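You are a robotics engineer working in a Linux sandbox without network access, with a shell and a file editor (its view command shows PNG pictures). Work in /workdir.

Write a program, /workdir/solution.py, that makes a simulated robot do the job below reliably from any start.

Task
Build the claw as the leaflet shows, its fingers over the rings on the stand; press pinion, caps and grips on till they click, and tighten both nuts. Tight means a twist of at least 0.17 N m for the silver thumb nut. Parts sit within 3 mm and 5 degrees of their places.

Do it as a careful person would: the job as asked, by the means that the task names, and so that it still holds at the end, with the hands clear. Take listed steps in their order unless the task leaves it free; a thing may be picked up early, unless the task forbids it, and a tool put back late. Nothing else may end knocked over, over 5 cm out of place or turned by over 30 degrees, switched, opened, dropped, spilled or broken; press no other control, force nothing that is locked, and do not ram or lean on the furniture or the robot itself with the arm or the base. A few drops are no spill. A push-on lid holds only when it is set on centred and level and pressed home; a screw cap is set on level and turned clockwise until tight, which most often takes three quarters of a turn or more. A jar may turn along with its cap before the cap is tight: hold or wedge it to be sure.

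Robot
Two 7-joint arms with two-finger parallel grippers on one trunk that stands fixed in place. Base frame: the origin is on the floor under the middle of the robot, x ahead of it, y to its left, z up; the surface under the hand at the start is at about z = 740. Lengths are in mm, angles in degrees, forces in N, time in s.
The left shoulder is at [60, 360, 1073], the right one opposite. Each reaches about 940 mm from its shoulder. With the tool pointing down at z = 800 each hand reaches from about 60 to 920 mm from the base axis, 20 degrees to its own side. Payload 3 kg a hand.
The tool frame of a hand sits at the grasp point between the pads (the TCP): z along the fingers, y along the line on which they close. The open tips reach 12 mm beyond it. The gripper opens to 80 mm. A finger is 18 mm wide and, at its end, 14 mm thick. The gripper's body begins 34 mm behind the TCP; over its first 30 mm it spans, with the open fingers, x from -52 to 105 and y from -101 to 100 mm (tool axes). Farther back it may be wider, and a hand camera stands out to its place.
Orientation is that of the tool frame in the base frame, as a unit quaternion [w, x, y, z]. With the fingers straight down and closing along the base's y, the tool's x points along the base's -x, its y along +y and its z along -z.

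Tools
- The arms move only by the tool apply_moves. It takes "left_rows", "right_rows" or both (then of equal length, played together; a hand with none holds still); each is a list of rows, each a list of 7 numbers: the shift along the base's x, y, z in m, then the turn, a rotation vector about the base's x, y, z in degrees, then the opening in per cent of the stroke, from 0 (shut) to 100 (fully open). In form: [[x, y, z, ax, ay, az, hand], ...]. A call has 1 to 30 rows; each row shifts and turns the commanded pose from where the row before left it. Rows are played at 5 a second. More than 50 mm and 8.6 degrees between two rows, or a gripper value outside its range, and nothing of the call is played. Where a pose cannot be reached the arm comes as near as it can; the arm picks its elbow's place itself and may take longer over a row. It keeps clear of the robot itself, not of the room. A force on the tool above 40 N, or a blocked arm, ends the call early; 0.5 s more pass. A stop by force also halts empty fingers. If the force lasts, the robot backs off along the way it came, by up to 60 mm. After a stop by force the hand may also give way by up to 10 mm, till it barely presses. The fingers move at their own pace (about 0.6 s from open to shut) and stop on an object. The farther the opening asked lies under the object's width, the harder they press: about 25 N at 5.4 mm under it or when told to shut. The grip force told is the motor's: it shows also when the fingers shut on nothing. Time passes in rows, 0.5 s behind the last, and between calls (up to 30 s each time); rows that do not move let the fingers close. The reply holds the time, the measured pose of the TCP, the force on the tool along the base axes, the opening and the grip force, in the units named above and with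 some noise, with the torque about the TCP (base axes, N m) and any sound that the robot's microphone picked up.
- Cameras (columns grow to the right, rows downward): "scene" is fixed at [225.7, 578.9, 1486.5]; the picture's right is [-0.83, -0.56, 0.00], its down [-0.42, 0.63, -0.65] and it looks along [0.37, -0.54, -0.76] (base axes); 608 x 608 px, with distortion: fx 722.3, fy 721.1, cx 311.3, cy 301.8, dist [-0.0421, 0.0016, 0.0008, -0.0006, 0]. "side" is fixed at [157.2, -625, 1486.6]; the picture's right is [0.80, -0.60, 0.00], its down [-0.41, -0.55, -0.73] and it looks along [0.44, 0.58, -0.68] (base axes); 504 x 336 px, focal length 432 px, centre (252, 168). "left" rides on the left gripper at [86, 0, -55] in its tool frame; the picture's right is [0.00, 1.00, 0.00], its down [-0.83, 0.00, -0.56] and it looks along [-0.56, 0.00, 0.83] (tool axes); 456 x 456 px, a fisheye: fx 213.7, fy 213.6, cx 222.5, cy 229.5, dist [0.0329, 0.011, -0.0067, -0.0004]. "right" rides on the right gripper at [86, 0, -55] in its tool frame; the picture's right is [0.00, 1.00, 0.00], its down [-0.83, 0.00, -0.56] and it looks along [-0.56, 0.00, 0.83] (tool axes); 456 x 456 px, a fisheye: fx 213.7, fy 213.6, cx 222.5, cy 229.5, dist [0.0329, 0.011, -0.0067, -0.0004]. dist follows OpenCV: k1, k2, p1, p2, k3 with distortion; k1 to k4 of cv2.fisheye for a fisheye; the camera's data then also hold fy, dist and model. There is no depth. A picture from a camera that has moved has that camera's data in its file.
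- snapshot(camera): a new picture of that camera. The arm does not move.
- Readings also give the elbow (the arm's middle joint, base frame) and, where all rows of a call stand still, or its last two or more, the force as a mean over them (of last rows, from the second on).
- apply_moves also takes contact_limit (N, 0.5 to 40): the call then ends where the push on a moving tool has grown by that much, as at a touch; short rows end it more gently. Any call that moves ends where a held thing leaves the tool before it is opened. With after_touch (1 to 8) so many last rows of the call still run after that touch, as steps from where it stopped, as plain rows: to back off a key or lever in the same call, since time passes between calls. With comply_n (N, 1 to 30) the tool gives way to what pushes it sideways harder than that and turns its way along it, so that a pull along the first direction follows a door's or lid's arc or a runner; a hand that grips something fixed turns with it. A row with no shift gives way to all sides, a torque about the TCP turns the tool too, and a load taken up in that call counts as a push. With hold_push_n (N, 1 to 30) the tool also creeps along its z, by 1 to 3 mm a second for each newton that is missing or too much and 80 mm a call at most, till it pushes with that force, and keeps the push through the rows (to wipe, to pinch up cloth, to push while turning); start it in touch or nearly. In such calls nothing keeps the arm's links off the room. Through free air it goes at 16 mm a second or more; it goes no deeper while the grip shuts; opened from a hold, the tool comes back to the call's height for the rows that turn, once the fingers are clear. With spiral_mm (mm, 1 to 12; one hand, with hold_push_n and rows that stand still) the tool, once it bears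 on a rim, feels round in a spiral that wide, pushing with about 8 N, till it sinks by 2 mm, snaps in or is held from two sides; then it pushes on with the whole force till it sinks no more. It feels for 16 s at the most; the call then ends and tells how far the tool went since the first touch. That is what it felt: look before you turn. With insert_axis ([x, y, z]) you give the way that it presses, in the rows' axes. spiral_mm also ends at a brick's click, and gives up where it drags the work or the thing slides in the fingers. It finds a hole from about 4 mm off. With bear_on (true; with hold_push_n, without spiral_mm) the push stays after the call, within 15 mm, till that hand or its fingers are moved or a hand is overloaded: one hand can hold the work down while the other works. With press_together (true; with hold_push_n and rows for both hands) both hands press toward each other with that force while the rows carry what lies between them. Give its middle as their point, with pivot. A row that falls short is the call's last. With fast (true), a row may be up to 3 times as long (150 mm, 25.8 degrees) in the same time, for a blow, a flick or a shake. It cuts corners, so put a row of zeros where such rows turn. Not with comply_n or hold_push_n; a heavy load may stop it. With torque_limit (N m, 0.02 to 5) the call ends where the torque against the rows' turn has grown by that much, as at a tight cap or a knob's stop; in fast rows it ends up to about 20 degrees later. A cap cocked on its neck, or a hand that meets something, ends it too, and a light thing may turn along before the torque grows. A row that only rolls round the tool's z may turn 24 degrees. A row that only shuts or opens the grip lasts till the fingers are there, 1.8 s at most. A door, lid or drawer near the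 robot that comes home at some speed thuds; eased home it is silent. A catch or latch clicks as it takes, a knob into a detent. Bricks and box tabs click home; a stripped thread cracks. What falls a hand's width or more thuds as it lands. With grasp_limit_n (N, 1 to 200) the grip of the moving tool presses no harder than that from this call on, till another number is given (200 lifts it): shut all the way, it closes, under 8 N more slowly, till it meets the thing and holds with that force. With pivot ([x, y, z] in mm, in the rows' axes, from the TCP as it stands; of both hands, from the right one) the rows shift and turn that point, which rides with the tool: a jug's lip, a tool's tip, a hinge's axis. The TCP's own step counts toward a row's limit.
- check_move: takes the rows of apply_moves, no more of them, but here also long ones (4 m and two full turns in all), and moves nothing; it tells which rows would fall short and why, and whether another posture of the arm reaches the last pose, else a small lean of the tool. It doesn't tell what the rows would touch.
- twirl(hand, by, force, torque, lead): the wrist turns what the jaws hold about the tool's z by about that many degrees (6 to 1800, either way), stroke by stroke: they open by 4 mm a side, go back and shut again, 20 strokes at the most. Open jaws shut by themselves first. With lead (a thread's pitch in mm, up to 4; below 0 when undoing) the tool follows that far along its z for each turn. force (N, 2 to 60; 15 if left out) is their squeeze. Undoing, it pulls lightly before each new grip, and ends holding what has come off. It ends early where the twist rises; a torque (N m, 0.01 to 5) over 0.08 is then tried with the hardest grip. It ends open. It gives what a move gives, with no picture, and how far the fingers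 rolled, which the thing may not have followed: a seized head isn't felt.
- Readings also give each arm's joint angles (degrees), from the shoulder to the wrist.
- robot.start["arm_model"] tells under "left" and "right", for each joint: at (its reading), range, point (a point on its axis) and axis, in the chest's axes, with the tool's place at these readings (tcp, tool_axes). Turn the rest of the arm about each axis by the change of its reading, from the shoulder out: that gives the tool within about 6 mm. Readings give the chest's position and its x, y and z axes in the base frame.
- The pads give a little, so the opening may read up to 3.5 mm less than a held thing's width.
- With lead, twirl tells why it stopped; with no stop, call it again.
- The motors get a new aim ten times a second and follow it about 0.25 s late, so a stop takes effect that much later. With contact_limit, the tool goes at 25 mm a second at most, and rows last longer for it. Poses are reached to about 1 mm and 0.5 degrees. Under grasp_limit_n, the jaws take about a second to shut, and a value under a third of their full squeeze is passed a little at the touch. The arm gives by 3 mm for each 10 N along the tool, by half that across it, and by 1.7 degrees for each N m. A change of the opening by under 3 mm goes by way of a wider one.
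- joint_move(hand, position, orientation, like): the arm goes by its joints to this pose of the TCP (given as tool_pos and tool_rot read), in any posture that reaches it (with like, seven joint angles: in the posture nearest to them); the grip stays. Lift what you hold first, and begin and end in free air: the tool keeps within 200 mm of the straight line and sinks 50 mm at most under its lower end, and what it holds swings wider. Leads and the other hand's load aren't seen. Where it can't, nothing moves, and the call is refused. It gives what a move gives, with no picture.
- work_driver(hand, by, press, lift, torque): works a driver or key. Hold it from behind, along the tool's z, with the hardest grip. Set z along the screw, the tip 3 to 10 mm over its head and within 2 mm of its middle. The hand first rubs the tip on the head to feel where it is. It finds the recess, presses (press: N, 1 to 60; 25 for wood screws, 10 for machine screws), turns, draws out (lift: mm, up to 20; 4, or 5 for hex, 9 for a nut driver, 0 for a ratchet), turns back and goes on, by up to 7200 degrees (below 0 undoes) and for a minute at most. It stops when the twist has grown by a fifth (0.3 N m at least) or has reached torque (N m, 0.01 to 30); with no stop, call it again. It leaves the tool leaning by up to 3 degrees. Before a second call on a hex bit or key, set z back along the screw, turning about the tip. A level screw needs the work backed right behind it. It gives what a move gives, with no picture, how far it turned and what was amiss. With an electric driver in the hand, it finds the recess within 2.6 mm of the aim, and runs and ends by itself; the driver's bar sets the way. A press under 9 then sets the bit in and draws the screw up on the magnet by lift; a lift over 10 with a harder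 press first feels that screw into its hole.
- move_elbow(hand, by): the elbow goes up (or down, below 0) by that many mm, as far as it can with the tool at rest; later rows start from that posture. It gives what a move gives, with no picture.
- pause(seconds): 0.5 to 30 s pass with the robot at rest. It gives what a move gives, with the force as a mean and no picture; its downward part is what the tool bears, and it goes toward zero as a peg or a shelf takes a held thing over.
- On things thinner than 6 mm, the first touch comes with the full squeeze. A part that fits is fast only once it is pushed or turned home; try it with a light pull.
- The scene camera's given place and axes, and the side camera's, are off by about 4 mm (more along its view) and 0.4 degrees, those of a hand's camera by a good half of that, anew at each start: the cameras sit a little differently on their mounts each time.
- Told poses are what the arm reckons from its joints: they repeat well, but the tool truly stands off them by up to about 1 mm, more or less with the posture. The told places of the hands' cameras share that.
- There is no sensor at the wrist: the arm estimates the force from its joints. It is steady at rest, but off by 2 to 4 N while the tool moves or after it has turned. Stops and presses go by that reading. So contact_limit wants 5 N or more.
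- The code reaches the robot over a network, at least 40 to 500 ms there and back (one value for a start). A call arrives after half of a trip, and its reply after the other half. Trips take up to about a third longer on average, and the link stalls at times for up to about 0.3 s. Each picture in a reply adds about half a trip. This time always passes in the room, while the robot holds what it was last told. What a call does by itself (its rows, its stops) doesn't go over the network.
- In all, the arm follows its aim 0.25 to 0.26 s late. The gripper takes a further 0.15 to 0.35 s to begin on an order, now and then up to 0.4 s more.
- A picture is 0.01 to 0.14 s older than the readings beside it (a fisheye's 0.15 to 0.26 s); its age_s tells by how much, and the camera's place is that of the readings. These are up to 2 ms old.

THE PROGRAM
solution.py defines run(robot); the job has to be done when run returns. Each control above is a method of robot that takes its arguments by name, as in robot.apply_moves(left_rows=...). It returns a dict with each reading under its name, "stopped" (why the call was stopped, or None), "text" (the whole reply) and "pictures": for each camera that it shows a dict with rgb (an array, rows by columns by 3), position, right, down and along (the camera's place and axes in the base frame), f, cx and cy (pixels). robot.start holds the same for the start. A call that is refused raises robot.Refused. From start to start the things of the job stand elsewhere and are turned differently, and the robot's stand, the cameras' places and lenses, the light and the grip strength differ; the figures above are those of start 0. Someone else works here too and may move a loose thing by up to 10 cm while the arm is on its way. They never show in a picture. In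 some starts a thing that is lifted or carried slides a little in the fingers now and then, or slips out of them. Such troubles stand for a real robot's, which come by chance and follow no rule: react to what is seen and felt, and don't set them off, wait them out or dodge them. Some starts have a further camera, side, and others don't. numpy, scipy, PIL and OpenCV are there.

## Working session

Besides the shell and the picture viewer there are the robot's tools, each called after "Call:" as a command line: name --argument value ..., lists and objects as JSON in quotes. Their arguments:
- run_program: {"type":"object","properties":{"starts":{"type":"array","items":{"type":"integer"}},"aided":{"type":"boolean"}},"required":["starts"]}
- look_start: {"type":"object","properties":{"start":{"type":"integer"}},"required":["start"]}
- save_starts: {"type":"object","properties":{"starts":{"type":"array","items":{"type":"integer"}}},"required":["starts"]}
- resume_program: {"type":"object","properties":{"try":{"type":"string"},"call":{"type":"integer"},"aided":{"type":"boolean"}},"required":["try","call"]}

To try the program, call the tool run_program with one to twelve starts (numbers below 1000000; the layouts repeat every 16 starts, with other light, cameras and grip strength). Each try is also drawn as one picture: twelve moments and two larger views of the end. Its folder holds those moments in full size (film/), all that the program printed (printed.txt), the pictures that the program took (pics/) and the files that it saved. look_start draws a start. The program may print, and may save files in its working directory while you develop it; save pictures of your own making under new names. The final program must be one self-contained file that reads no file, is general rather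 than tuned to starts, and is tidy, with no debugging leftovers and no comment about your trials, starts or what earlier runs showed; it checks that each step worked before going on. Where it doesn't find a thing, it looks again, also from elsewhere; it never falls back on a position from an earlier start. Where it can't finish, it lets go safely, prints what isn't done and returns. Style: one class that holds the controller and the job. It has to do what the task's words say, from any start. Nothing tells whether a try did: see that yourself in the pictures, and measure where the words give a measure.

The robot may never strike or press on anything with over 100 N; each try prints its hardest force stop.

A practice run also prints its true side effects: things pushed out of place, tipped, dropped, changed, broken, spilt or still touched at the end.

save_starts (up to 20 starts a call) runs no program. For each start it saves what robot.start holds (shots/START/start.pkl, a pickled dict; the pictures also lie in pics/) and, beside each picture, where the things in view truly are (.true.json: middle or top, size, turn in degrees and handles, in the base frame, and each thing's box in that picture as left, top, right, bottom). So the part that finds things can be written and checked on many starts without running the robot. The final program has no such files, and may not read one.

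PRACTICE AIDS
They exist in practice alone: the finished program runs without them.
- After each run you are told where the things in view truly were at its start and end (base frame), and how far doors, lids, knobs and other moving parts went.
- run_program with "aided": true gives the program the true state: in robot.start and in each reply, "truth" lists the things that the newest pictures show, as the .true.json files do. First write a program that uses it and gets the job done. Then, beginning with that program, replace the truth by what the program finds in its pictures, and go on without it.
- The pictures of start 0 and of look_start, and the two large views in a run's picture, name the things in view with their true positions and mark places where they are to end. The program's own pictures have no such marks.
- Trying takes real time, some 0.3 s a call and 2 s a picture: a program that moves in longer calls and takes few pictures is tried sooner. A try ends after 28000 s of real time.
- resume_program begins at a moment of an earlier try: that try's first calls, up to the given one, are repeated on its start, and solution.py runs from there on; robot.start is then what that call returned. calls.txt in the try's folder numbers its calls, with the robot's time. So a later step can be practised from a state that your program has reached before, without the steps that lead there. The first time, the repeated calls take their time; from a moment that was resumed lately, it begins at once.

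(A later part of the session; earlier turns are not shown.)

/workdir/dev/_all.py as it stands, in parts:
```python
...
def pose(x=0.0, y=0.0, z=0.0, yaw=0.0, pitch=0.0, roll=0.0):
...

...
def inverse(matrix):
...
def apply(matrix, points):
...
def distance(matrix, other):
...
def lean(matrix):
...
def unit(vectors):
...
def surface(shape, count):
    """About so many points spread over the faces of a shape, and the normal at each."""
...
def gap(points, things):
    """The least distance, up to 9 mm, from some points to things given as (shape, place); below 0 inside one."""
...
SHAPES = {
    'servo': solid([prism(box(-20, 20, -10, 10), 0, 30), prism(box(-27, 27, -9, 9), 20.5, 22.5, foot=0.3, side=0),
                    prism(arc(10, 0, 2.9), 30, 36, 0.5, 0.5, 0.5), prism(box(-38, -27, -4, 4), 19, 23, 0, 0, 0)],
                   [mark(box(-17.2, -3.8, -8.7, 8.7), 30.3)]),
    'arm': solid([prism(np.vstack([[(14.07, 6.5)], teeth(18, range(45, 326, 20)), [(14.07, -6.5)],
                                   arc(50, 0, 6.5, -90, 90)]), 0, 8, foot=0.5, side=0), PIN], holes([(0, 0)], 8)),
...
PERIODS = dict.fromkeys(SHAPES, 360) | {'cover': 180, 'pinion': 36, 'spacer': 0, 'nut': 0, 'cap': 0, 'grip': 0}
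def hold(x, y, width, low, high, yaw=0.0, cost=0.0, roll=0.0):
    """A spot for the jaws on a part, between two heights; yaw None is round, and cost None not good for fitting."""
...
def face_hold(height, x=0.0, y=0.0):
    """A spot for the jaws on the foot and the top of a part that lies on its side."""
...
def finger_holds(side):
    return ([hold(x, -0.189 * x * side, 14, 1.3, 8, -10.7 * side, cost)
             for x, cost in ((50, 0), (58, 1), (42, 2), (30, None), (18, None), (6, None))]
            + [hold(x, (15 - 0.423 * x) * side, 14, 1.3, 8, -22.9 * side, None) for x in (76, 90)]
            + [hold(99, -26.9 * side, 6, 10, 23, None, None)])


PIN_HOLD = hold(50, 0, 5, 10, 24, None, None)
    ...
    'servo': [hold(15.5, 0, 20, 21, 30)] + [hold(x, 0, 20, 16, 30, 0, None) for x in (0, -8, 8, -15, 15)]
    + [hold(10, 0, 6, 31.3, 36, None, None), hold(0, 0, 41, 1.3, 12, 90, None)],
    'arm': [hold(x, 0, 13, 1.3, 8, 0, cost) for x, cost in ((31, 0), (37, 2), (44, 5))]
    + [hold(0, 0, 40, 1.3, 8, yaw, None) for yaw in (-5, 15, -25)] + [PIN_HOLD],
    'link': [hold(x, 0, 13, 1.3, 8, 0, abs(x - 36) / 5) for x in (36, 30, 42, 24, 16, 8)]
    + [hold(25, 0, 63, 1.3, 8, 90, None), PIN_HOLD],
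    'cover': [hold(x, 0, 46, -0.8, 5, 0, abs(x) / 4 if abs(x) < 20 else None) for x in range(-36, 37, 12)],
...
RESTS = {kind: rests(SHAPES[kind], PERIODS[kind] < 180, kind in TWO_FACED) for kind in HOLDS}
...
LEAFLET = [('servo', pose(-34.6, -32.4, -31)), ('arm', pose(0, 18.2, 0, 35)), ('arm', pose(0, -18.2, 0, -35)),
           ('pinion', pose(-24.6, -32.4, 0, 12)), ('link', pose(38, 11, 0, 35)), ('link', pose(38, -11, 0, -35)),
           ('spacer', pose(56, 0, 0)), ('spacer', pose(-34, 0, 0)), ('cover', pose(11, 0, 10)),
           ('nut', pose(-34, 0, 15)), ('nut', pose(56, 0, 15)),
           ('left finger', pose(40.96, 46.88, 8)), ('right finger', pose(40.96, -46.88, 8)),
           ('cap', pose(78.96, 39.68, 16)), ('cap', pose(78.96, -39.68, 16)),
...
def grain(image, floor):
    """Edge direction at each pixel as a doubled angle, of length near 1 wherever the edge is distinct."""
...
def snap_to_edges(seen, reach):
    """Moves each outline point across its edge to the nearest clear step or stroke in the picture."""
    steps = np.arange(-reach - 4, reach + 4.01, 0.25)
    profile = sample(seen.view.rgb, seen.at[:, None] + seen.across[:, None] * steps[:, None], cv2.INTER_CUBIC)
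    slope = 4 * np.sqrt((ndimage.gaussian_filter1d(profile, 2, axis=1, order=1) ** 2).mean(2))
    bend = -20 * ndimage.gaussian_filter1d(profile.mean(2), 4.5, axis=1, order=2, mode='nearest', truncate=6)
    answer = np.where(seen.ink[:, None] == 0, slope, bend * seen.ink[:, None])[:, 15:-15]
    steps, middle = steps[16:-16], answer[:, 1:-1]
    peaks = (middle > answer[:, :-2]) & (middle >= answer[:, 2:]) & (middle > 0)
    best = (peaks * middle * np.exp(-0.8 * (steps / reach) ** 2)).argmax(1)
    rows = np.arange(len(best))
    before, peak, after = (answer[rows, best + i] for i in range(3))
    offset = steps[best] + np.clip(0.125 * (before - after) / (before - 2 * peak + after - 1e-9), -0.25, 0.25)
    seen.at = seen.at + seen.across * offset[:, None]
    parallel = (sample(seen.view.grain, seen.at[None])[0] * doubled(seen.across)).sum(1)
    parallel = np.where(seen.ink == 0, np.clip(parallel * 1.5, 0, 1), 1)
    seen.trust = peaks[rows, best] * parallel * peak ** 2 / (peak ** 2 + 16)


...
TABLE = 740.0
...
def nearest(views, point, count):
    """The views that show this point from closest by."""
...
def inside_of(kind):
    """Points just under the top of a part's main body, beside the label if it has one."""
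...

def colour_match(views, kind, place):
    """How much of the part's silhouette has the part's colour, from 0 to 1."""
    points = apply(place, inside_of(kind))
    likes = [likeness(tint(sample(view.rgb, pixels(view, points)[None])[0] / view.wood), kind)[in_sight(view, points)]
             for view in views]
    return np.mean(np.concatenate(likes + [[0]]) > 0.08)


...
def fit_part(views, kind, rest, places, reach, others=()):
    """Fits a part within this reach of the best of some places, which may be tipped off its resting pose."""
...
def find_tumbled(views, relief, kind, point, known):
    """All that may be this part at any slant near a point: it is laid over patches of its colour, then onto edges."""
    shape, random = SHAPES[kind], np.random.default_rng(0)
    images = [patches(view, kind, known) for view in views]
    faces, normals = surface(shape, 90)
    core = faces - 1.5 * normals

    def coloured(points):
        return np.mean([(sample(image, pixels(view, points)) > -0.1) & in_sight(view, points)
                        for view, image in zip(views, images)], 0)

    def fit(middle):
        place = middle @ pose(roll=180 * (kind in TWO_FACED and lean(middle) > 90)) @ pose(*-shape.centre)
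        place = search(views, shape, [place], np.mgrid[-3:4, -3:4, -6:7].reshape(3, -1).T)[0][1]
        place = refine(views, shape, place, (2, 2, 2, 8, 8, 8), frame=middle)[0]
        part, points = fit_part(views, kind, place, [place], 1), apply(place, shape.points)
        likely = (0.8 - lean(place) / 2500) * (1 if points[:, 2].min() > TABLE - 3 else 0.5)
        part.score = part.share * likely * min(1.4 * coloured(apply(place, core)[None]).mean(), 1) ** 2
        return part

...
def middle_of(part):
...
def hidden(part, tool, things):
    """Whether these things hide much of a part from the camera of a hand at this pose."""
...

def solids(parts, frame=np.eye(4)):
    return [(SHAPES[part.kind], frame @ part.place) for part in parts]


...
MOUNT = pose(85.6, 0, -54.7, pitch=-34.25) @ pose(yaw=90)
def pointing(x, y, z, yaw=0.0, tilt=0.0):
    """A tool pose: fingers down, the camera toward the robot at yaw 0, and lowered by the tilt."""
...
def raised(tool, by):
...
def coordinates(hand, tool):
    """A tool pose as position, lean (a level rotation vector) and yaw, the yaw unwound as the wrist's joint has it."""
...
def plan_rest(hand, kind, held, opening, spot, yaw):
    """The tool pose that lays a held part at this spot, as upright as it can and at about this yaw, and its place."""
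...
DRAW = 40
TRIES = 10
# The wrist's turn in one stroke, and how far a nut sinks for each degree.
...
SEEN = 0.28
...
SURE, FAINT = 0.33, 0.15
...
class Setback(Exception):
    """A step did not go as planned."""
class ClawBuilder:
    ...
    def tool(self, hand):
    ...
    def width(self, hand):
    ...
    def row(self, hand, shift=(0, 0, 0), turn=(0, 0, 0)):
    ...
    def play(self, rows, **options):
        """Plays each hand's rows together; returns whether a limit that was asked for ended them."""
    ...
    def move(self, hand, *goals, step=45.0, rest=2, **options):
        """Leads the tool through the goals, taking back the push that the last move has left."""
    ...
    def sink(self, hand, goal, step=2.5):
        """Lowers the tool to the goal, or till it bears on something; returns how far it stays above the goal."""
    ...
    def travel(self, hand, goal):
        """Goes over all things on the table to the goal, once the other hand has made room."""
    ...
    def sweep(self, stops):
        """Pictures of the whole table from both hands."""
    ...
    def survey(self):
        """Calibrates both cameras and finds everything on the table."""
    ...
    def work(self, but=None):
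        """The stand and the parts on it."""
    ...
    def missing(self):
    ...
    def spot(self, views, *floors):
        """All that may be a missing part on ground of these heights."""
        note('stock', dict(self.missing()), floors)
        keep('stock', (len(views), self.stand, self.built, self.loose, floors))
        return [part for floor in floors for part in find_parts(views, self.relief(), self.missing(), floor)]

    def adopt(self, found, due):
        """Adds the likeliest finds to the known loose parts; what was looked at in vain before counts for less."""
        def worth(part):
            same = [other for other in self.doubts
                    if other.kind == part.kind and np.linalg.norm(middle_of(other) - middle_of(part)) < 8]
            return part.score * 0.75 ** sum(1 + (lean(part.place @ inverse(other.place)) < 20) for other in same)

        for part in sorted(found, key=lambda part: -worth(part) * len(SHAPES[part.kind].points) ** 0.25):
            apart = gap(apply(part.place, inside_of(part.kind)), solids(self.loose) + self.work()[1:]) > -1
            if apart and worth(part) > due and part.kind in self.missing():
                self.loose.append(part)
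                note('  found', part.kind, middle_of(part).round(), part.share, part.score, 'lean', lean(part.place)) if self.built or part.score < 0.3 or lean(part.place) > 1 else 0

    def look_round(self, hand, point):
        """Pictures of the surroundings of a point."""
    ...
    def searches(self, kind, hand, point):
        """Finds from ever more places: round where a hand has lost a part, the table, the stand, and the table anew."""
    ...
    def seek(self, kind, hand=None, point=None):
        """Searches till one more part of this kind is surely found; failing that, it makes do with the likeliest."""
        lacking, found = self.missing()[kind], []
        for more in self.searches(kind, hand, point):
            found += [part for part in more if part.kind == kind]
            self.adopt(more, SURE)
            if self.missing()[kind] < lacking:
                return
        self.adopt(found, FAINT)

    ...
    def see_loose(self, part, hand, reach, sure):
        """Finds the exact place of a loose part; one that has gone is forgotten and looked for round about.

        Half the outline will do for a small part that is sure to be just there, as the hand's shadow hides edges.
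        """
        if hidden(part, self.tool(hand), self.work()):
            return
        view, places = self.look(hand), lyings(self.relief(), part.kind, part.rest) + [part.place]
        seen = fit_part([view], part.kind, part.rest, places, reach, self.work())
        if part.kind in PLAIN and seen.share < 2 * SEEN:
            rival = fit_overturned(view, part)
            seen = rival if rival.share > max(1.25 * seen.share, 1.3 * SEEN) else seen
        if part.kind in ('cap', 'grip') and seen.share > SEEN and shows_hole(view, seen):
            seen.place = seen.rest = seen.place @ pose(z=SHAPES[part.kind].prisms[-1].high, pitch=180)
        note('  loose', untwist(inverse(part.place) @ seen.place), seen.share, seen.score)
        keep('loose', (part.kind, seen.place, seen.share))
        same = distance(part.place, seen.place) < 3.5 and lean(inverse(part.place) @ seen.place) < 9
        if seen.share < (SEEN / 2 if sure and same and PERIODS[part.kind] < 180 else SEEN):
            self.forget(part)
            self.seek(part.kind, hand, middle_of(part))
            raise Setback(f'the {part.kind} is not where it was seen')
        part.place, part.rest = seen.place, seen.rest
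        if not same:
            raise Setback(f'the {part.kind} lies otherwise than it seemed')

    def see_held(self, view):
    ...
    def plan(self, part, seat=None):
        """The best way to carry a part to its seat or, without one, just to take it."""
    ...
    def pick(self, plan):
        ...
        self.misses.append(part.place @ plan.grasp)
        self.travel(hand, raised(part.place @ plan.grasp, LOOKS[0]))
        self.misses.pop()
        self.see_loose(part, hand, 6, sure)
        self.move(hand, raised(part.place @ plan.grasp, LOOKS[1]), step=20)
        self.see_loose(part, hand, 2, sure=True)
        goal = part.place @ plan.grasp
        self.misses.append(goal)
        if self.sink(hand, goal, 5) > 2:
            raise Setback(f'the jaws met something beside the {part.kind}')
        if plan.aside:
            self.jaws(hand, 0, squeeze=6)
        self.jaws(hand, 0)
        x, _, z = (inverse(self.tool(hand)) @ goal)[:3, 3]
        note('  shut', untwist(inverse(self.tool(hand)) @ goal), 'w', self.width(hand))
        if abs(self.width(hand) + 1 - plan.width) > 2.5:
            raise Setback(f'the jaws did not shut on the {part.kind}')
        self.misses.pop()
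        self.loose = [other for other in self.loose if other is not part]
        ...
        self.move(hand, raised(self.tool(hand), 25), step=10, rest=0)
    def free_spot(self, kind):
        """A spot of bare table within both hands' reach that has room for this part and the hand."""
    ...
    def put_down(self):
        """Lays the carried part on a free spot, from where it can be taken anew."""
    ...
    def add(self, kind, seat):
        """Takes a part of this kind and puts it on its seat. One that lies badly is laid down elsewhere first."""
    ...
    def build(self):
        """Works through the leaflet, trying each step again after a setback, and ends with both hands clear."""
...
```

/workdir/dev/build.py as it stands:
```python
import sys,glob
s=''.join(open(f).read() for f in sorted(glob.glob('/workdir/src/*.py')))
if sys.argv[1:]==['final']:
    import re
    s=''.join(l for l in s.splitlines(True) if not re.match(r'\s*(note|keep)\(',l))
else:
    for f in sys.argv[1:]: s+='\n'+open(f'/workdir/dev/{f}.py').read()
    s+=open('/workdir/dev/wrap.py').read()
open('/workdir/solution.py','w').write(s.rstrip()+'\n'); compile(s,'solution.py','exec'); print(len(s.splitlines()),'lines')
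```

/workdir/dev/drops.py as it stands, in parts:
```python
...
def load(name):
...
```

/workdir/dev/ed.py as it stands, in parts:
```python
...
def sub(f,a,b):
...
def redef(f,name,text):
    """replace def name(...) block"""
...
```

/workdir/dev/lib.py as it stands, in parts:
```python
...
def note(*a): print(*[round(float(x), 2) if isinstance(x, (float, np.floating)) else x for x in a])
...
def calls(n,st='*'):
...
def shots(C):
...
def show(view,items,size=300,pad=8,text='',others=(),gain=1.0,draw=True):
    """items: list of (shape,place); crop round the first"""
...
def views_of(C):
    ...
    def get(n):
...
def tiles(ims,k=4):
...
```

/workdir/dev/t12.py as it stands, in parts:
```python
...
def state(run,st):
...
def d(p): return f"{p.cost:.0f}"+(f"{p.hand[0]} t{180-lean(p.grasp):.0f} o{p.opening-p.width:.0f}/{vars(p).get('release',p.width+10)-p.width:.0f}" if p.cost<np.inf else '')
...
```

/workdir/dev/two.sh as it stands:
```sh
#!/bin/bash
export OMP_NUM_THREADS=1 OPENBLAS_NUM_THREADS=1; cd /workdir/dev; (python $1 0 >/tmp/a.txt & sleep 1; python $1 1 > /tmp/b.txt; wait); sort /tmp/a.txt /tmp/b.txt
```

View /workdir/v/a.png

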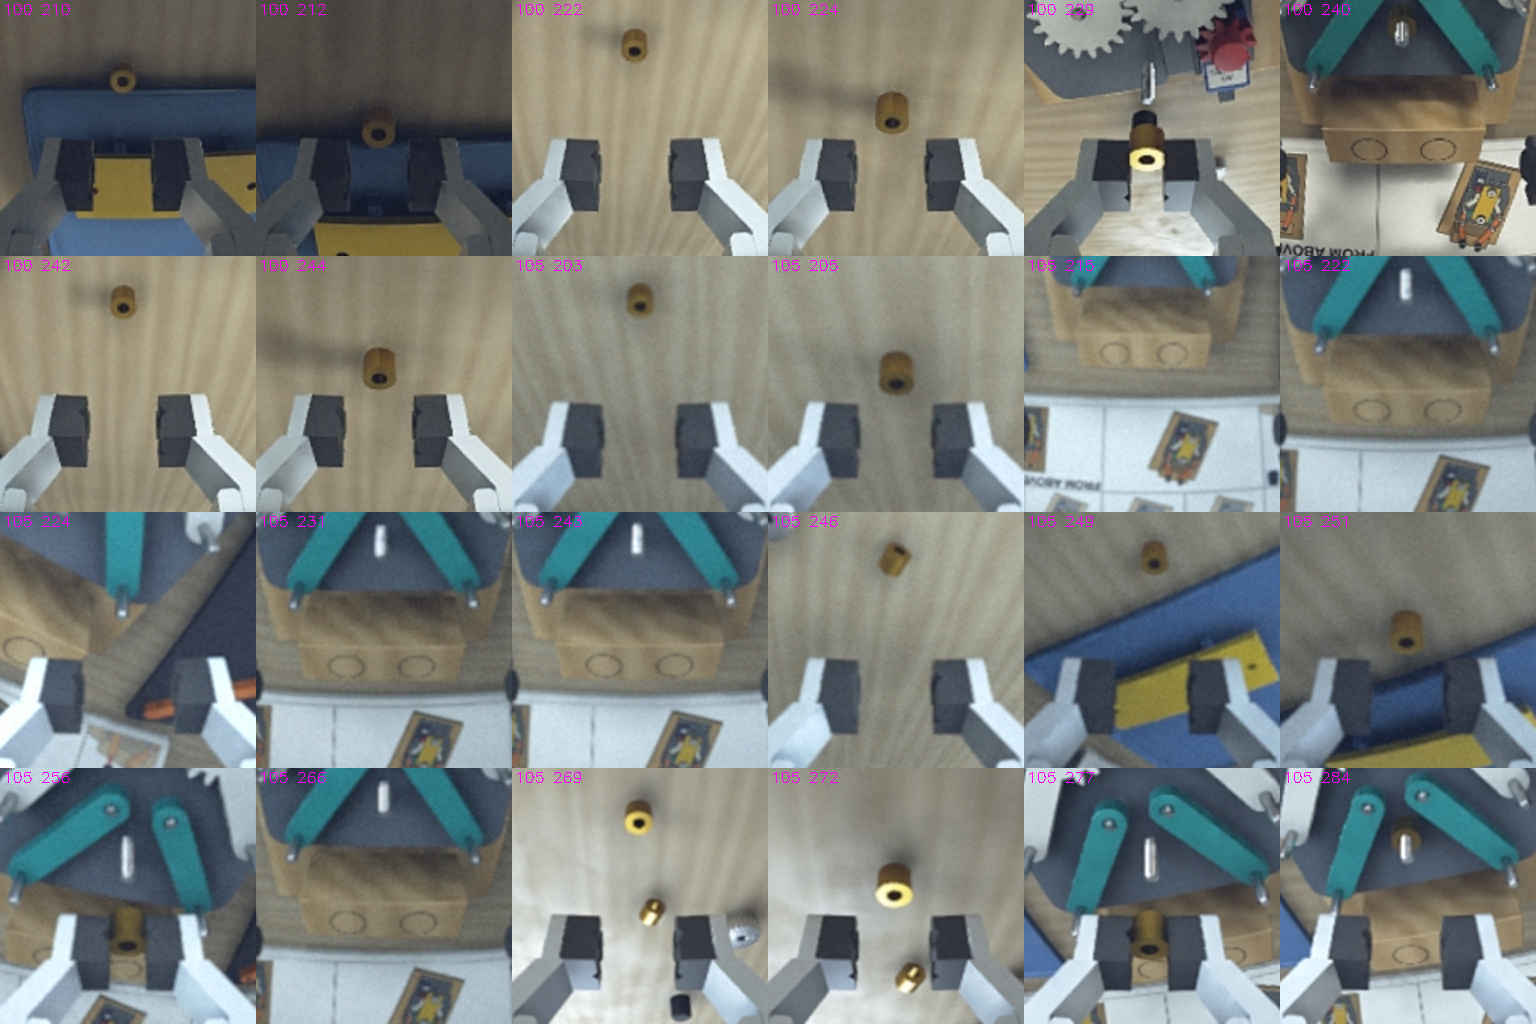

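```bash
cd /workdir/dev && grep -n "def nearest" -A12 ../src/d_table.py; cat ed.py
```

```text
63:def nearest(views, point, count):
64-    """The views that show this point from closest by."""
65-    seeing = [view for view in views if in_sight(view, np.array([point]))[0]]
66-    return sorted(seeing, key=lambda view: np.linalg.norm(view.camera[:3, 3] - point))[:count]
67-
68-
69-def paint(canvas, polygon, value):
70-    cv2.fillPoly(canvas, [np.round((polygon[:, 1::-1] - CORNER[::-1]) * 16).astype(np.int32)], value, shift=4)
71-
72-
73-def best_rectangle(weights, length, width, yaws):
74-    """The place of the rectangle that holds most of the weights and has least of them round it."""
75-    small = cv2.resize(weights.astype(np.float32), None, fx=0.25, fy=0.25, interpolation=cv2.INTER_AREA)
A,B,C,D,R,J=('/workdir/src/'+x+'.py' for x in('a_geometry','b_kit','c_vision','d_table','e_robot','f_job'))
def sub(f,a,b):
    s=open(f).read(); assert s.count(a)==1,(f,s.count(a),a); open(f,'w').write(s.replace(a,b))
def redef(f,name,text):
    """replace def name(...) block"""
    import re
    s=open(f).read(); m=re.search(r'^( *)def '+name+r'\(',s,re.M); assert m,name
    ind=len(m.group(1)); e=re.compile(r'\n+(?= {0,%d}\S)|\n*\Z'%ind).search(s,m.end())
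    open(f,'w').write(s[:m.start()]+text.strip('\n')+s[e.start():])
```

```bash
cd /workdir/dev && cat > e.py <<'E'
from ed import *
sub(C,"""    seen.trust = peaks[rows, best] * parallel * peak ** 2 / (peak ** 2 + 16)
""","""    faint = np.clip(profile.mean((1, 2)) / 20 - 1.5, 1, 4)
    seen.trust = peaks[rows, best] * parallel * peak ** 2 / (peak ** 2 + faint ** 2)
""")
sub(D,'''def solids(parts''','''def gone(views, part, things):
    """Whether the pictures show the place of a part well, and the part is not in it."""
    middle = middle_of(part)
    scores = [fit_part([view], part.kind, part.rest, [part.place], 2.5).score for view in nearest(views, middle, 3)
              if unit(view.camera[:3, 3] - middle)[2] > 0.65 and not hidden(part, view.tool, things)]
    return max(scores, default=1) < 0.1


def solids(parts''')
sub(D,'''def colour_match(''','''@lru_cache
def core_of(kind):
    """Points just under the faces of a part."""
    points, normals = surface(SHAPES[kind], 90)
    return points - 1.5 * normals


def colour_match(''')
sub(D,"""    faces, normals = surface(shape, 90)
    core = faces - 1.5 * normals
""","")
sub(D,"coloured(apply(place, core)[None])","coloured(apply(place, core_of(kind))[None])")
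sub(J,"""            apart = gap(apply(part.place, inside_of(part.kind)), solids(self.loose) + self.work()[1:]) > -1
""","""            inside = apply(part.place, np.vstack([inside_of(part.kind), core_of(part.kind)]))
            apart = gap(inside, solids(self.loose) + self.work()[1:]) > -1
""")
sub(J,'''        """All that may be a missing part on ground of these heights."""
''','''        """All that may be a missing part on ground of these heights; one that has left its place is missing too."""
        note('gone', [part.kind for part in self.loose if gone(views, part, self.work())])
        self.loose = [part for part in self.loose if not gone(views, part, self.work())]
''')
sub(J,"""        if seen.share < (SEEN / 2 if sure and same and PERIODS[part.kind] < 180 else SEEN):
""","""        sure |= distance(part.place, seen.place) < 1.6
        if seen.share < (SEEN / 2 if sure and same and PERIODS[part.kind] < 180 else SEEN):
""")
sub(J,"""        if not same:
            raise""","""        if not same:
            part.score = max(part.score, seen.score * (seen.score > SURE))
            raise""")
sub(J,"""        if self.sink(hand, goal, 5) > 2:
            raise Setback(f'the jaws met something beside the {part.kind}')
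        if plan""","""        if self.sink(hand, goal, 5) > 2:
            self.move(hand, raised(self.tool(hand), 45), step=12)
            self.adopt(self.spot(self.look_round(hand, middle_of(part)), TABLE), SURE)
            raise Setback(f'the jaws met something beside the {part.kind}')
        if plan""")
sub(J,"TRIES = 10","TRIES = 16")
E
PYTHONPATH=. python e.py; cat > t42.py <<'E'
from lib import *
half=int(sys.argv[1])
def sc(views,part,things):
    middle = middle_of(part)
    return max([fit_part([view], part.kind, part.rest, [part.place], 2.5).score for view in nearest(views, middle, 3)
              if unit(view.camera[:3, 3] - middle)[2] > 0.65 and not hidden(part, view.tool, things)],default=1)
for r,st in [(25,106),(25,110),(25,105),(22,208),(22,211),(22,213),(22,220),(21,83),(21,85),(17,64),(17,65),(22,215)][half::2]:
    C=calls(r,st); V=views_of(C); N=sorted(shots(C)); done=set(); lo=[]; nul=[]
    for c in C:
        if c.get('tag')!='stock': continue
        k,stand,built,loose,floors=c['thing']
        if (k,len(floors)) in done or not loose: continue
        done.add((k,len(floors))); vs=[V(n) for n in [n for n in N if n<=c['n']][-k:]]
        W=[(SHAPES['stand'],stand)]+solids(built,stand)
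        for p in loose:
            lo.append((round(sc(vs,p,W),2),p.kind,k,len(floors)))
            q=SimpleNamespace(kind=p.kind,place=pose(-17,25)@p.place,rest=pose(-17,25)@p.rest); s=sc(vs,q,W)
            if s<1: nul.append(s)
    print(r,st,len(lo),[f'{a} {b} {c}/{d}' for a,b,c,d in sorted(lo)[:4]],'null',np.percentile(nul or [0],[50,75,90,97]),flush=True)
E
time ./two.sh t42.py
```

```text
17 64 0 [] null [0. 0. 0. 0.]
17 65 23 ['0.53 grip 3/4', '0.58 cap 3/1', '0.62 grip 18/1', '0.71 grip 12/1'] null [0.   0.   0.05 0.05]
21 83 18 ['0.59 cap 3/1', '0.59 cap 3/1', '0.6 cap 3/1', '0.6 nut 3/1'] null [0.   0.01 0.05 0.11]
21 85 0 [] null [0. 0. 0. 0.]
22 208 18 ['0.46 pinion 3/1', '0.47 cap 3/1', '0.47 cap 3/1', '0.49 nut 3/1'] null [0.   0.02 0.03 0.04]
22 211 62 ['0.1 cap 3/4', '0.57 cap 12/1', '0.59 cap 12/1', '0.6 cap 18/1'] null [0.   0.03 0.06 0.08]
22 213 37 ['0.52 grip 12/1', '0.52 nut 3/1', '0.55 cap 3/4', '0.56 cap 3/1'] null [0.   0.11 0.14 0.28]
22 215 18 ['0.45 nut 3/1', '0.49 cap 3/1', '0.52 pinion 3/1', '0.53 cap 3/1'] null [0.   0.02 0.02 0.02]
22 220 22 ['0.55 nut 3/1', '0.56 cap 3/1', '0.59 cap 3/1', '0.59 cap 3/1'] null [0.   0.   0.01 0.03]
25 105 18 ['0.29 nut 3/1', '0.45 cap 3/1', '0.45 pinion 3/1', '0.46 arm 3/1'] null [0.   0.06 0.09 0.15]
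25 106 0 [] null [0. 0. 0. 0.]
25 110 20 ['0.43 spacer 3/1', '0.48 cap 3/1', '0.5 cap 3/1', '0.5 cap 3/1'] null [0.   0.   0.   0.02]
real	0m18.892s
user	0m32.725s
sys	0m2.088s
```

```bash
cd /workdir/dev && cat > e.py <<'E'
from ed import *
redef(D,'gone','''def showing(views, part, things):
    """The score of a part in those of the pictures that show its place well; 1 where none does."""
    middle = middle_of(part)
    close = [view for view in nearest(views, middle, 3)
             if unit(view.camera[:3, 3] - middle)[2] > 0.65 and not hidden(part, view.tool, things)]
    return max((fit_part([view], part.kind, part.rest, [part.place], 2.5).score for view in close), default=1)
''')
sub(J,"if gone(views, part, self.work())]","if showing(views, part, self.work()) <= FAINT]")
sub(J,"if not gone(views, part, self.work())]","if showing(views, part, self.work()) > FAINT]")
E
PYTHONPATH=. python e.py; cat > t43.py <<'E'
from t12 import *
b=state(25,101); C=calls(25,101); M,O,W=[c['thing'] for c in C if c.get('tag')=='setup'][0][:3]
def pic(n):
    f=glob.glob(f'/workdir/runs/024_start101/pics/{n:03d}_*.png')[0]; l=json.load(open(f[:-3]+'json')); h=f[:-4].split('_')[-1]
    T=np.eye(4); T[:3]=np.c_[l['right'],l['down'],l['along'],l['position']]; tool=pose(*O[h])@T@inverse(MOUNT)
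    rgb=cv2.imread(f)[...,::-1].astype(np.float32)
    return SimpleNamespace(rgb=rgb,grain=grain(rgb,0.02),lens=l,hand=h,tool=tool,camera=tool@M[h],width=80,wood=W[h])
vs=[pic(n) for n in (63,66,68)]; point=vs[0].tool[:3,3]-(100,10,0); print(point)
b.look_round=lambda *a: vs
b.sweep=lambda *a: [pic(n) for n in (88,89,91,92,94,95,98,99,101,102,104,105)]
b.seek('servo','right',point); print(b.missing())
s=[p for p in b.loose if p.kind=='servo'][0]
def pl(s):
    p=b.plan(s); print(s.kind,middle_of(s),d(p),*((p.width,p.aside,coordinates(p.hand,s.place@p.grasp)) if p.cost<np.inf else ())); return p
pl(s)
if b.missing(): b.adopt(b.spot(b.sweep(),TABLE),SURE); print(b.missing()); pl(s)
for l in b.loose:
    if l.kind=='link': pl(l)
pickle.dump(b.loose,open('/tmp/l101.pkl','wb'))
tiles([show(v,solids([s]+[p for p in b.loose if p.kind=='link' and p.place[1,3]<300]),pad=40) for v in vs+[pic(71)]])
E
python t43.py
```

```text
  found nut [ 584. -301.  749.] 0.64 0.62 lean 12.21
[498.82 -25.59 919.64]
gone ['servo', 'link']
stock {'servo': 1, 'link': 1} (740.0,)
  found servo [501. 157. 749.] 0.62 0.47 lean 90.05
gone []
stock {'link': 1} (740.0,)
  found link [543. 166. 747.] 0.61 0.48 lean 78.76Traceback (most recent call last):
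  File "/workdir/dev/t43.py", line 11, in <module>
    b.seek('servo','right',point); print(b.missing())
    ~~~~~~^^^^^^^^^^^^^^^^^^^^^^^
  File "/workdir/dev/_all.py", line 1543, in seek
    for more in self.searches(kind, hand, point):
                ~~~~~~~~~~~~~^^^^^^^^^^^^^^^^^^^
  File "/workdir/dev/_all.py", line 1536, in searches
    views = list(self.overlooks(self.nearer_hand()))
  File "/workdir/dev/_all.py", line 1440, in overlooks
    self.opening[hand] = 80
    ^^^^^^^^^^^^
AttributeError: 'ClawBuilder' object has no attribute 'opening'
```

View /workdir/v/a.png

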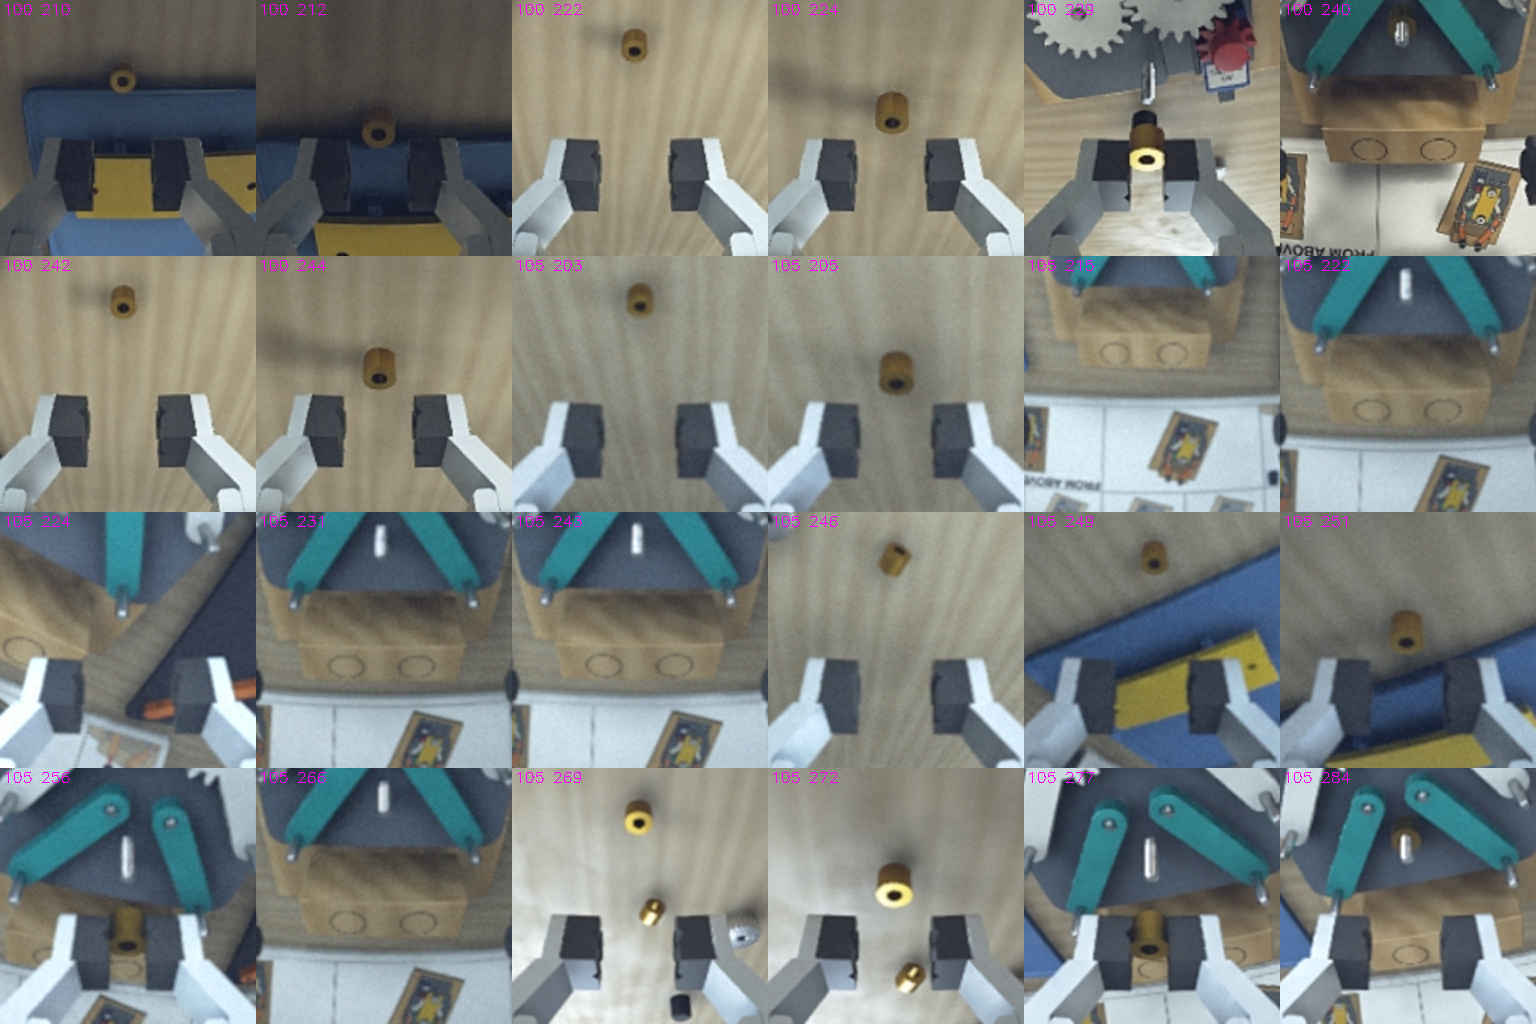

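```bash
cd /workdir/dev && cat > e.py <<'E'
from ed import *
sub(J,"""        lacking, found = self.missing()[kind], []
        for more in self.searches(kind, hand, point):
""","""        lacking, found = self.missing(), []
        for wider, more in enumerate(self.searches(kind, hand, point)):
""")
sub(J,"if self.missing()[kind] < lacking:","if self.missing()[kind] < lacking[kind] and (wider or not self.missing() - lacking):")
sub(B,"hold(0, 0, 41, 1.3, 12, 90, None)],","hold(0, 0, 41, 1.3, 12, 90, None), face_hold(30, -7)],")
sub(B,"hold(25, 0, 63, 1.3, 8, 90, None), PIN_HOLD]","hold(25, 0, 63, 1.3, 8, 90, None), PIN_HOLD, face_hold(8, 25), face_hold(8, 8)]")
sub(B,"for yaw in (-5, 15, -25)] + [PIN_HOLD]","for yaw in (-5, 15, -25)] + [PIN_HOLD, face_hold(8, 12)]")
sub(B,"10, 23, None, None)])","10, 23, None, None), face_hold(8, 50, -9.5 * side)])")
E
PYTHONPATH=. python e.py; sed -i "s/^b.seek(/b.loose=[p for p in b.loose if p.kind!='servo']; b.seek(/" t43.py; python t43.py; python t30.py | tail -24
```

```text
[498.82 -25.59 919.64]
gone ['link']
stock {'servo': 1, 'link': 1} (740.0,)
  found servo [501. 157. 749.] 0.62 0.47 lean 90.05
gone []
stock {'link': 1} (740.0,)
  found link [543. 166. 747.] 0.61 0.48 lean 78.76
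Counter()
servo [501.2  156.99 749.38] 88l t60 o4/10 41 0 [503.75 165.73 762.11  25.81 -16.32  67.95]
link [494.16 419.63 744.58] 0l t0 o10/10 63 0 [493.62 418.5  753.3   -0.    -0.   -25.62]
link [543.49 165.96 746.76] 73l t49 o6/10 5 0 [ 551.72  191.3   764.47   -4.69   29.63 -171.  ]
grip 180 ['227 w17 103>90', '52 w17 12>0']
spacer 90 ['88 w12 33>0']
nut 180 ['229 w24 103>90', '52 w24 38>37', '3 w24 1>0']
nut 37 ['4 w24 1>0']
nut 90 ['60 w24 38>37', '3 w24 1>0']
pinion 180 ['224 w24 120>121', '130 w24 43>0']
pinion 121 ['167 w24 121>121', '127 w24 43>0']
servo 90 ['99 w41 40>0']
servo 90 ['59 w41 13>0']
servo 168 ['217 w41 97>90', '53 w41 13>0']
link 90 ['132 w63 13>0']
link 90 ['130 w63 13>0']
link 164 ['219 w63 99>90', '57 w63 13>0']
link 161 ['191 w63 91>90', '56 w63 13>0']
link 158 ['187 w63 91>90', '53 w63 12>0']
arm 167 ['283 w40 167>167', '284 w40 167>167', '284 w40 167>167', '284 w40 167>167']
arm 90 ['137 w8 90>90', '137 w8 90>90', '137 w8 90>90', '137 w8 90>90']
arm 90 ['137 w8 90>90', '137 w8 90>90', '137 w8 90>90', '137 w8 90>90']
arm 105 ['163 w8 93>90', '137 w8 90>90', '137 w8 90>90', '137 w8 90>90']
arm 105 ['163 w8 93>90', '137 w8 90>90', '137 w8 90>90', '137 w8 90>90']
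left finger 90 ['137 w8 90>90', '108 w6 13>0']
left finger 90 ['137 w8 90>90', '137 w8 90>90', '137 w8 90>90', '137 w8 90>90']
left finger 130 ['253 w6 50>0']
left finger 168 ['292 w6 90>90', '109 w6 13>0']
```

View /workdir/v/a.png

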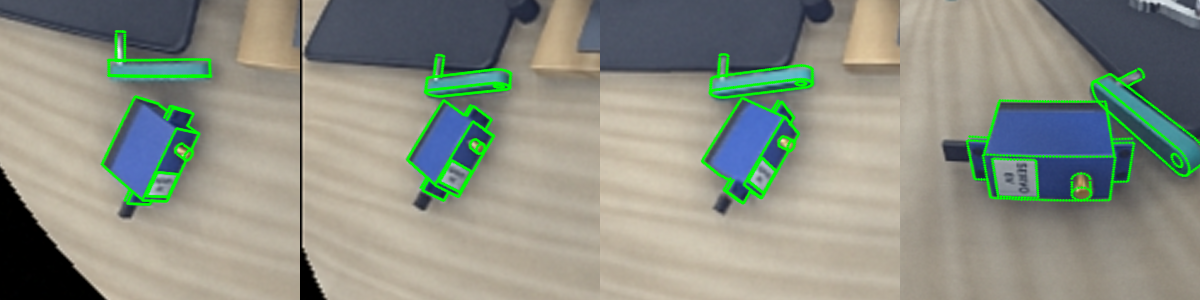

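```bash
cd /workdir/dev && cat > e.py <<'E'
from ed import *
sub(B,"[PIN_HOLD, face_hold(8, 12)]","[hold(18.35, 0, 76.3, 1.3, 8, 90, None), PIN_HOLD]")
sub(B,"10, 23, None, None), face_hold(8, 50, -9.5 * side)])","10, 23, None, None)])")
E
PYTHONPATH=. python e.py; cat > t44.py <<'E'
from t12 import *
import lib
b=state(25,101); b.loose=[]; half=int(sys.argv[1])
for k in [('servo','arm','cap'),('link','left finger','pinion')][half]:
  for rest in RESTS[k][1:]:
   for yaw in (33,130,250):
    cap=SimpleNamespace(kind=k,moves=0); cap.place=cap.rest=pose(520,150,740,yaw)@rest; o=[]
    for i in range(4):
        if lean(cap.place)<1: break
        p=b.plan(cap); b.carry=p
        if p.cost==np.inf: o.append('inf'); break
        g,pl=plan_rest(p.hand,k,pose(0,p.aside,0)@inverse(p.grasp),p.width,b.free_spot(k),0); o.append(f'{p.cost:.0f} w{p.width} {lean(g@inverse(p.grasp)):.0f}>{lean(pl):.0f}')
        cap.place=cap.rest=pl; cap.moves+=1
    print(k,round(lean(rest)),yaw,o)
E
time ./two.sh t44.py
```

```text
arm 105 130 ['88 w76.3 27>0']
arm 105 130 ['91 w76.3 27>0']
arm 105 250 ['109 w76.3 32>0']
arm 105 250 ['89 w76.3 27>0']
arm 105 33 ['109 w76.3 32>0']
arm 105 33 ['87 w76.3 27>0']
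arm 167 130 ['272 w76.3 101>90', '52 w76.3 13>0']
arm 167 250 ['247 w76.3 99>90', '53 w76.3 13>0']
arm 167 33 ['262 w76.3 101>90', '52 w76.3 13>0']
arm 90 130 ['52 w76.3 13>0']
arm 90 130 ['52 w76.3 13>0']
arm 90 250 ['52 w76.3 13>0']
arm 90 250 ['72 w76.3 18>0']
arm 90 33 ['51 w76.3 13>0']
arm 90 33 ['72 w76.3 18>0']
cap 180 130 ['228 w13 102>90', '56 w13 12>0']
cap 180 250 ['228 w13 103>90', '56 w13 12>0']
cap 180 33 ['228 w13 103>90', '56 w13 12>0']
cap 90 130 ['54 w13 13>0']
cap 90 250 ['78 w13 28>0']
cap 90 33 ['69 w13 23>0']
left finger 130 130 ['254 w6 50>0']
left finger 130 250 ['263 w6 50>0']
left finger 130 33 ['253 w6 50>0']
left finger 168 130 ['293 w14 168>168', '291 w6 90>90', '112 w6 13>0']
left finger 168 250 ['292 w6 90>90', '112 w6 13>0']
left finger 168 33 ['292 w14 168>168', '291 w6 90>90', '112 w6 13>0']
left finger 90 130 ['109 w6 13>0']
left finger 90 130 ['154 w6 10>0']
left finger 90 250 ['154 w6 90>90', '109 w6 13>0']
left finger 90 250 ['156 w6 10>0']
left finger 90 33 ['151 w6 90>90', '112 w6 13>0']
left finger 90 33 ['164 w6 10>0']
link 158 130 ['216 w63 94>90', '56 w63 13>0']
link 158 250 ['186 w63 91>90', '56 w63 13>0']
link 158 33 ['192 w63 91>90', '56 w63 13>0']
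link 161 130 ['228 w63 106>90', '53 w63 13>0']
link 161 250 ['210 w63 91>90', '56 w63 12>0']
link 161 33 ['191 w63 91>90', '56 w63 13>0']
link 164 130 ['228 w63 105>90', '56 w63 12>0']
link 164 250 ['217 w63 99>90', '56 w63 13>0']
link 164 33 ['239 w63 104>90', '56 w63 12>0']
link 90 130 ['106 w5 12>0']
link 90 130 ['110 w5 13>0']
link 90 250 ['56 w63 12>0']
link 90 250 ['78 w63 28>0']
link 90 33 ['113 w5 12>0']
link 90 33 ['133 w63 13>0']
pinion 121 130 ['128 w24 43>0']
pinion 121 250 ['147 w24 48>0']
pinion 121 33 ['144 w24 48>0']
pinion 180 130 ['224 w24 120>121', '130 w24 43>0']
pinion 180 250 ['224 w24 120>121', '130 w24 43>0']
pinion 180 33 ['224 w24 120>121', '129 w24 43>0']
servo 168 130 ['218 w41 97>90', '53 w41 13>0']
servo 168 250 ['223 w41 97>90', '53 w41 13>0']
servo 168 33 ['218 w41 97>90', '52 w41 13>0']
servo 90 130 ['58 w41 13>0']
servo 90 130 ['76 w41 18>0']
servo 90 250 ['53 w41 12>0']
servo 90 250 ['76 w41 23>0']
servo 90 33 ['68 w41 13>0']
servo 90 33 ['76 w41 23>0']
real	2m39.222s
user	3m26.146s
sys	0m2.027s
```

```bash
cd /workdir/dev && cat > x8.py <<'E'
LIMIT = 1000
class Righter(ClawBuilder):
    def find(self, kind):
        known = super().find(kind)
        rest = [p for p in known if all(distance(p.place, q) > 8 for q in self.others)]
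        if not rest:
            self.seek(kind)
            rest = [p for p in self.loose if p.kind == kind and all(distance(p.place, q) > 8 for q in self.others)]
        if not rest: raise Setback('none')
        return rest
    def line_up(self): self.stirred = False
    def insert(self, seat):
        hand, kind = self.carry.hand, self.carry.part.kind
        if self.drop:
            self.drop = False
            x, y, _ = self.free_spot(kind)
            c = coordinates(hand, self.tool(hand))
            self.travel(hand, pointing(x, y, TABLE + 100, c[5], self.rng.uniform(-45, 0)) @ pose(roll=self.rng.uniform(-30, 30)))
            spin = self.tool(hand)[:3, 0] * self.rng.choice([-8, 8])
            rows = [self.row(hand, turn=spin)] * 2
            self.opening[hand] = self.width(hand) + 40
            self.play({hand: rows + [self.row(hand, turn=spin)] * 3 + [self.row(hand)] * 3})
            note('SETBACK DROP', kind)
            raise Setback('dropped')
        self.put_down()
        self.done = True
        raise _Next()
class _Next(Exception): pass
def run(robot):
    b = Righter(robot)
    b.rng = np.random.default_rng(int(sum(np.abs(robot.start['left_tool_pos'])) * 10 + robot.start['pictures']['scene']['f'] * 100))
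    b.survey()
    far = [p for p in b.loose if p.kind == 'cap' and distance(p.place, pose(826, -63, 740)) < 15]
    far += [p for p in b.loose if p.kind == 'grip' and distance(p.place, pose(788, 188, 744)) < 15]
    for i, kind in enumerate([p.kind for p in far] + list(b.rng.permutation(['arm', 'servo', 'link', 'cap', 'left finger', 'grip', 'nut', 'pinion', 'right finger']))):
        while LEAFLET[0][0] != kind: LEAFLET.append(LEAFLET.pop(0))
        b.drop = i >= len(far)
        own = [p for p in b.loose if p.kind == kind]
        if not own: continue
        chosen = min(own, key=lambda p: p.place[0, 3]) if b.drop else far[i]
        b.others, b.done = [p.place for p in own if p is not chosen], False
        try:
            b.build()
            note('SETBACK GIVEUP', kind); b.carry = None
        except _Next:
            note('SETBACK OK', kind)
import builtins
def print(*a): pass
TRIES = 8
E
cd .. && python dev/build.py x8
```

```text
2109 lines
```

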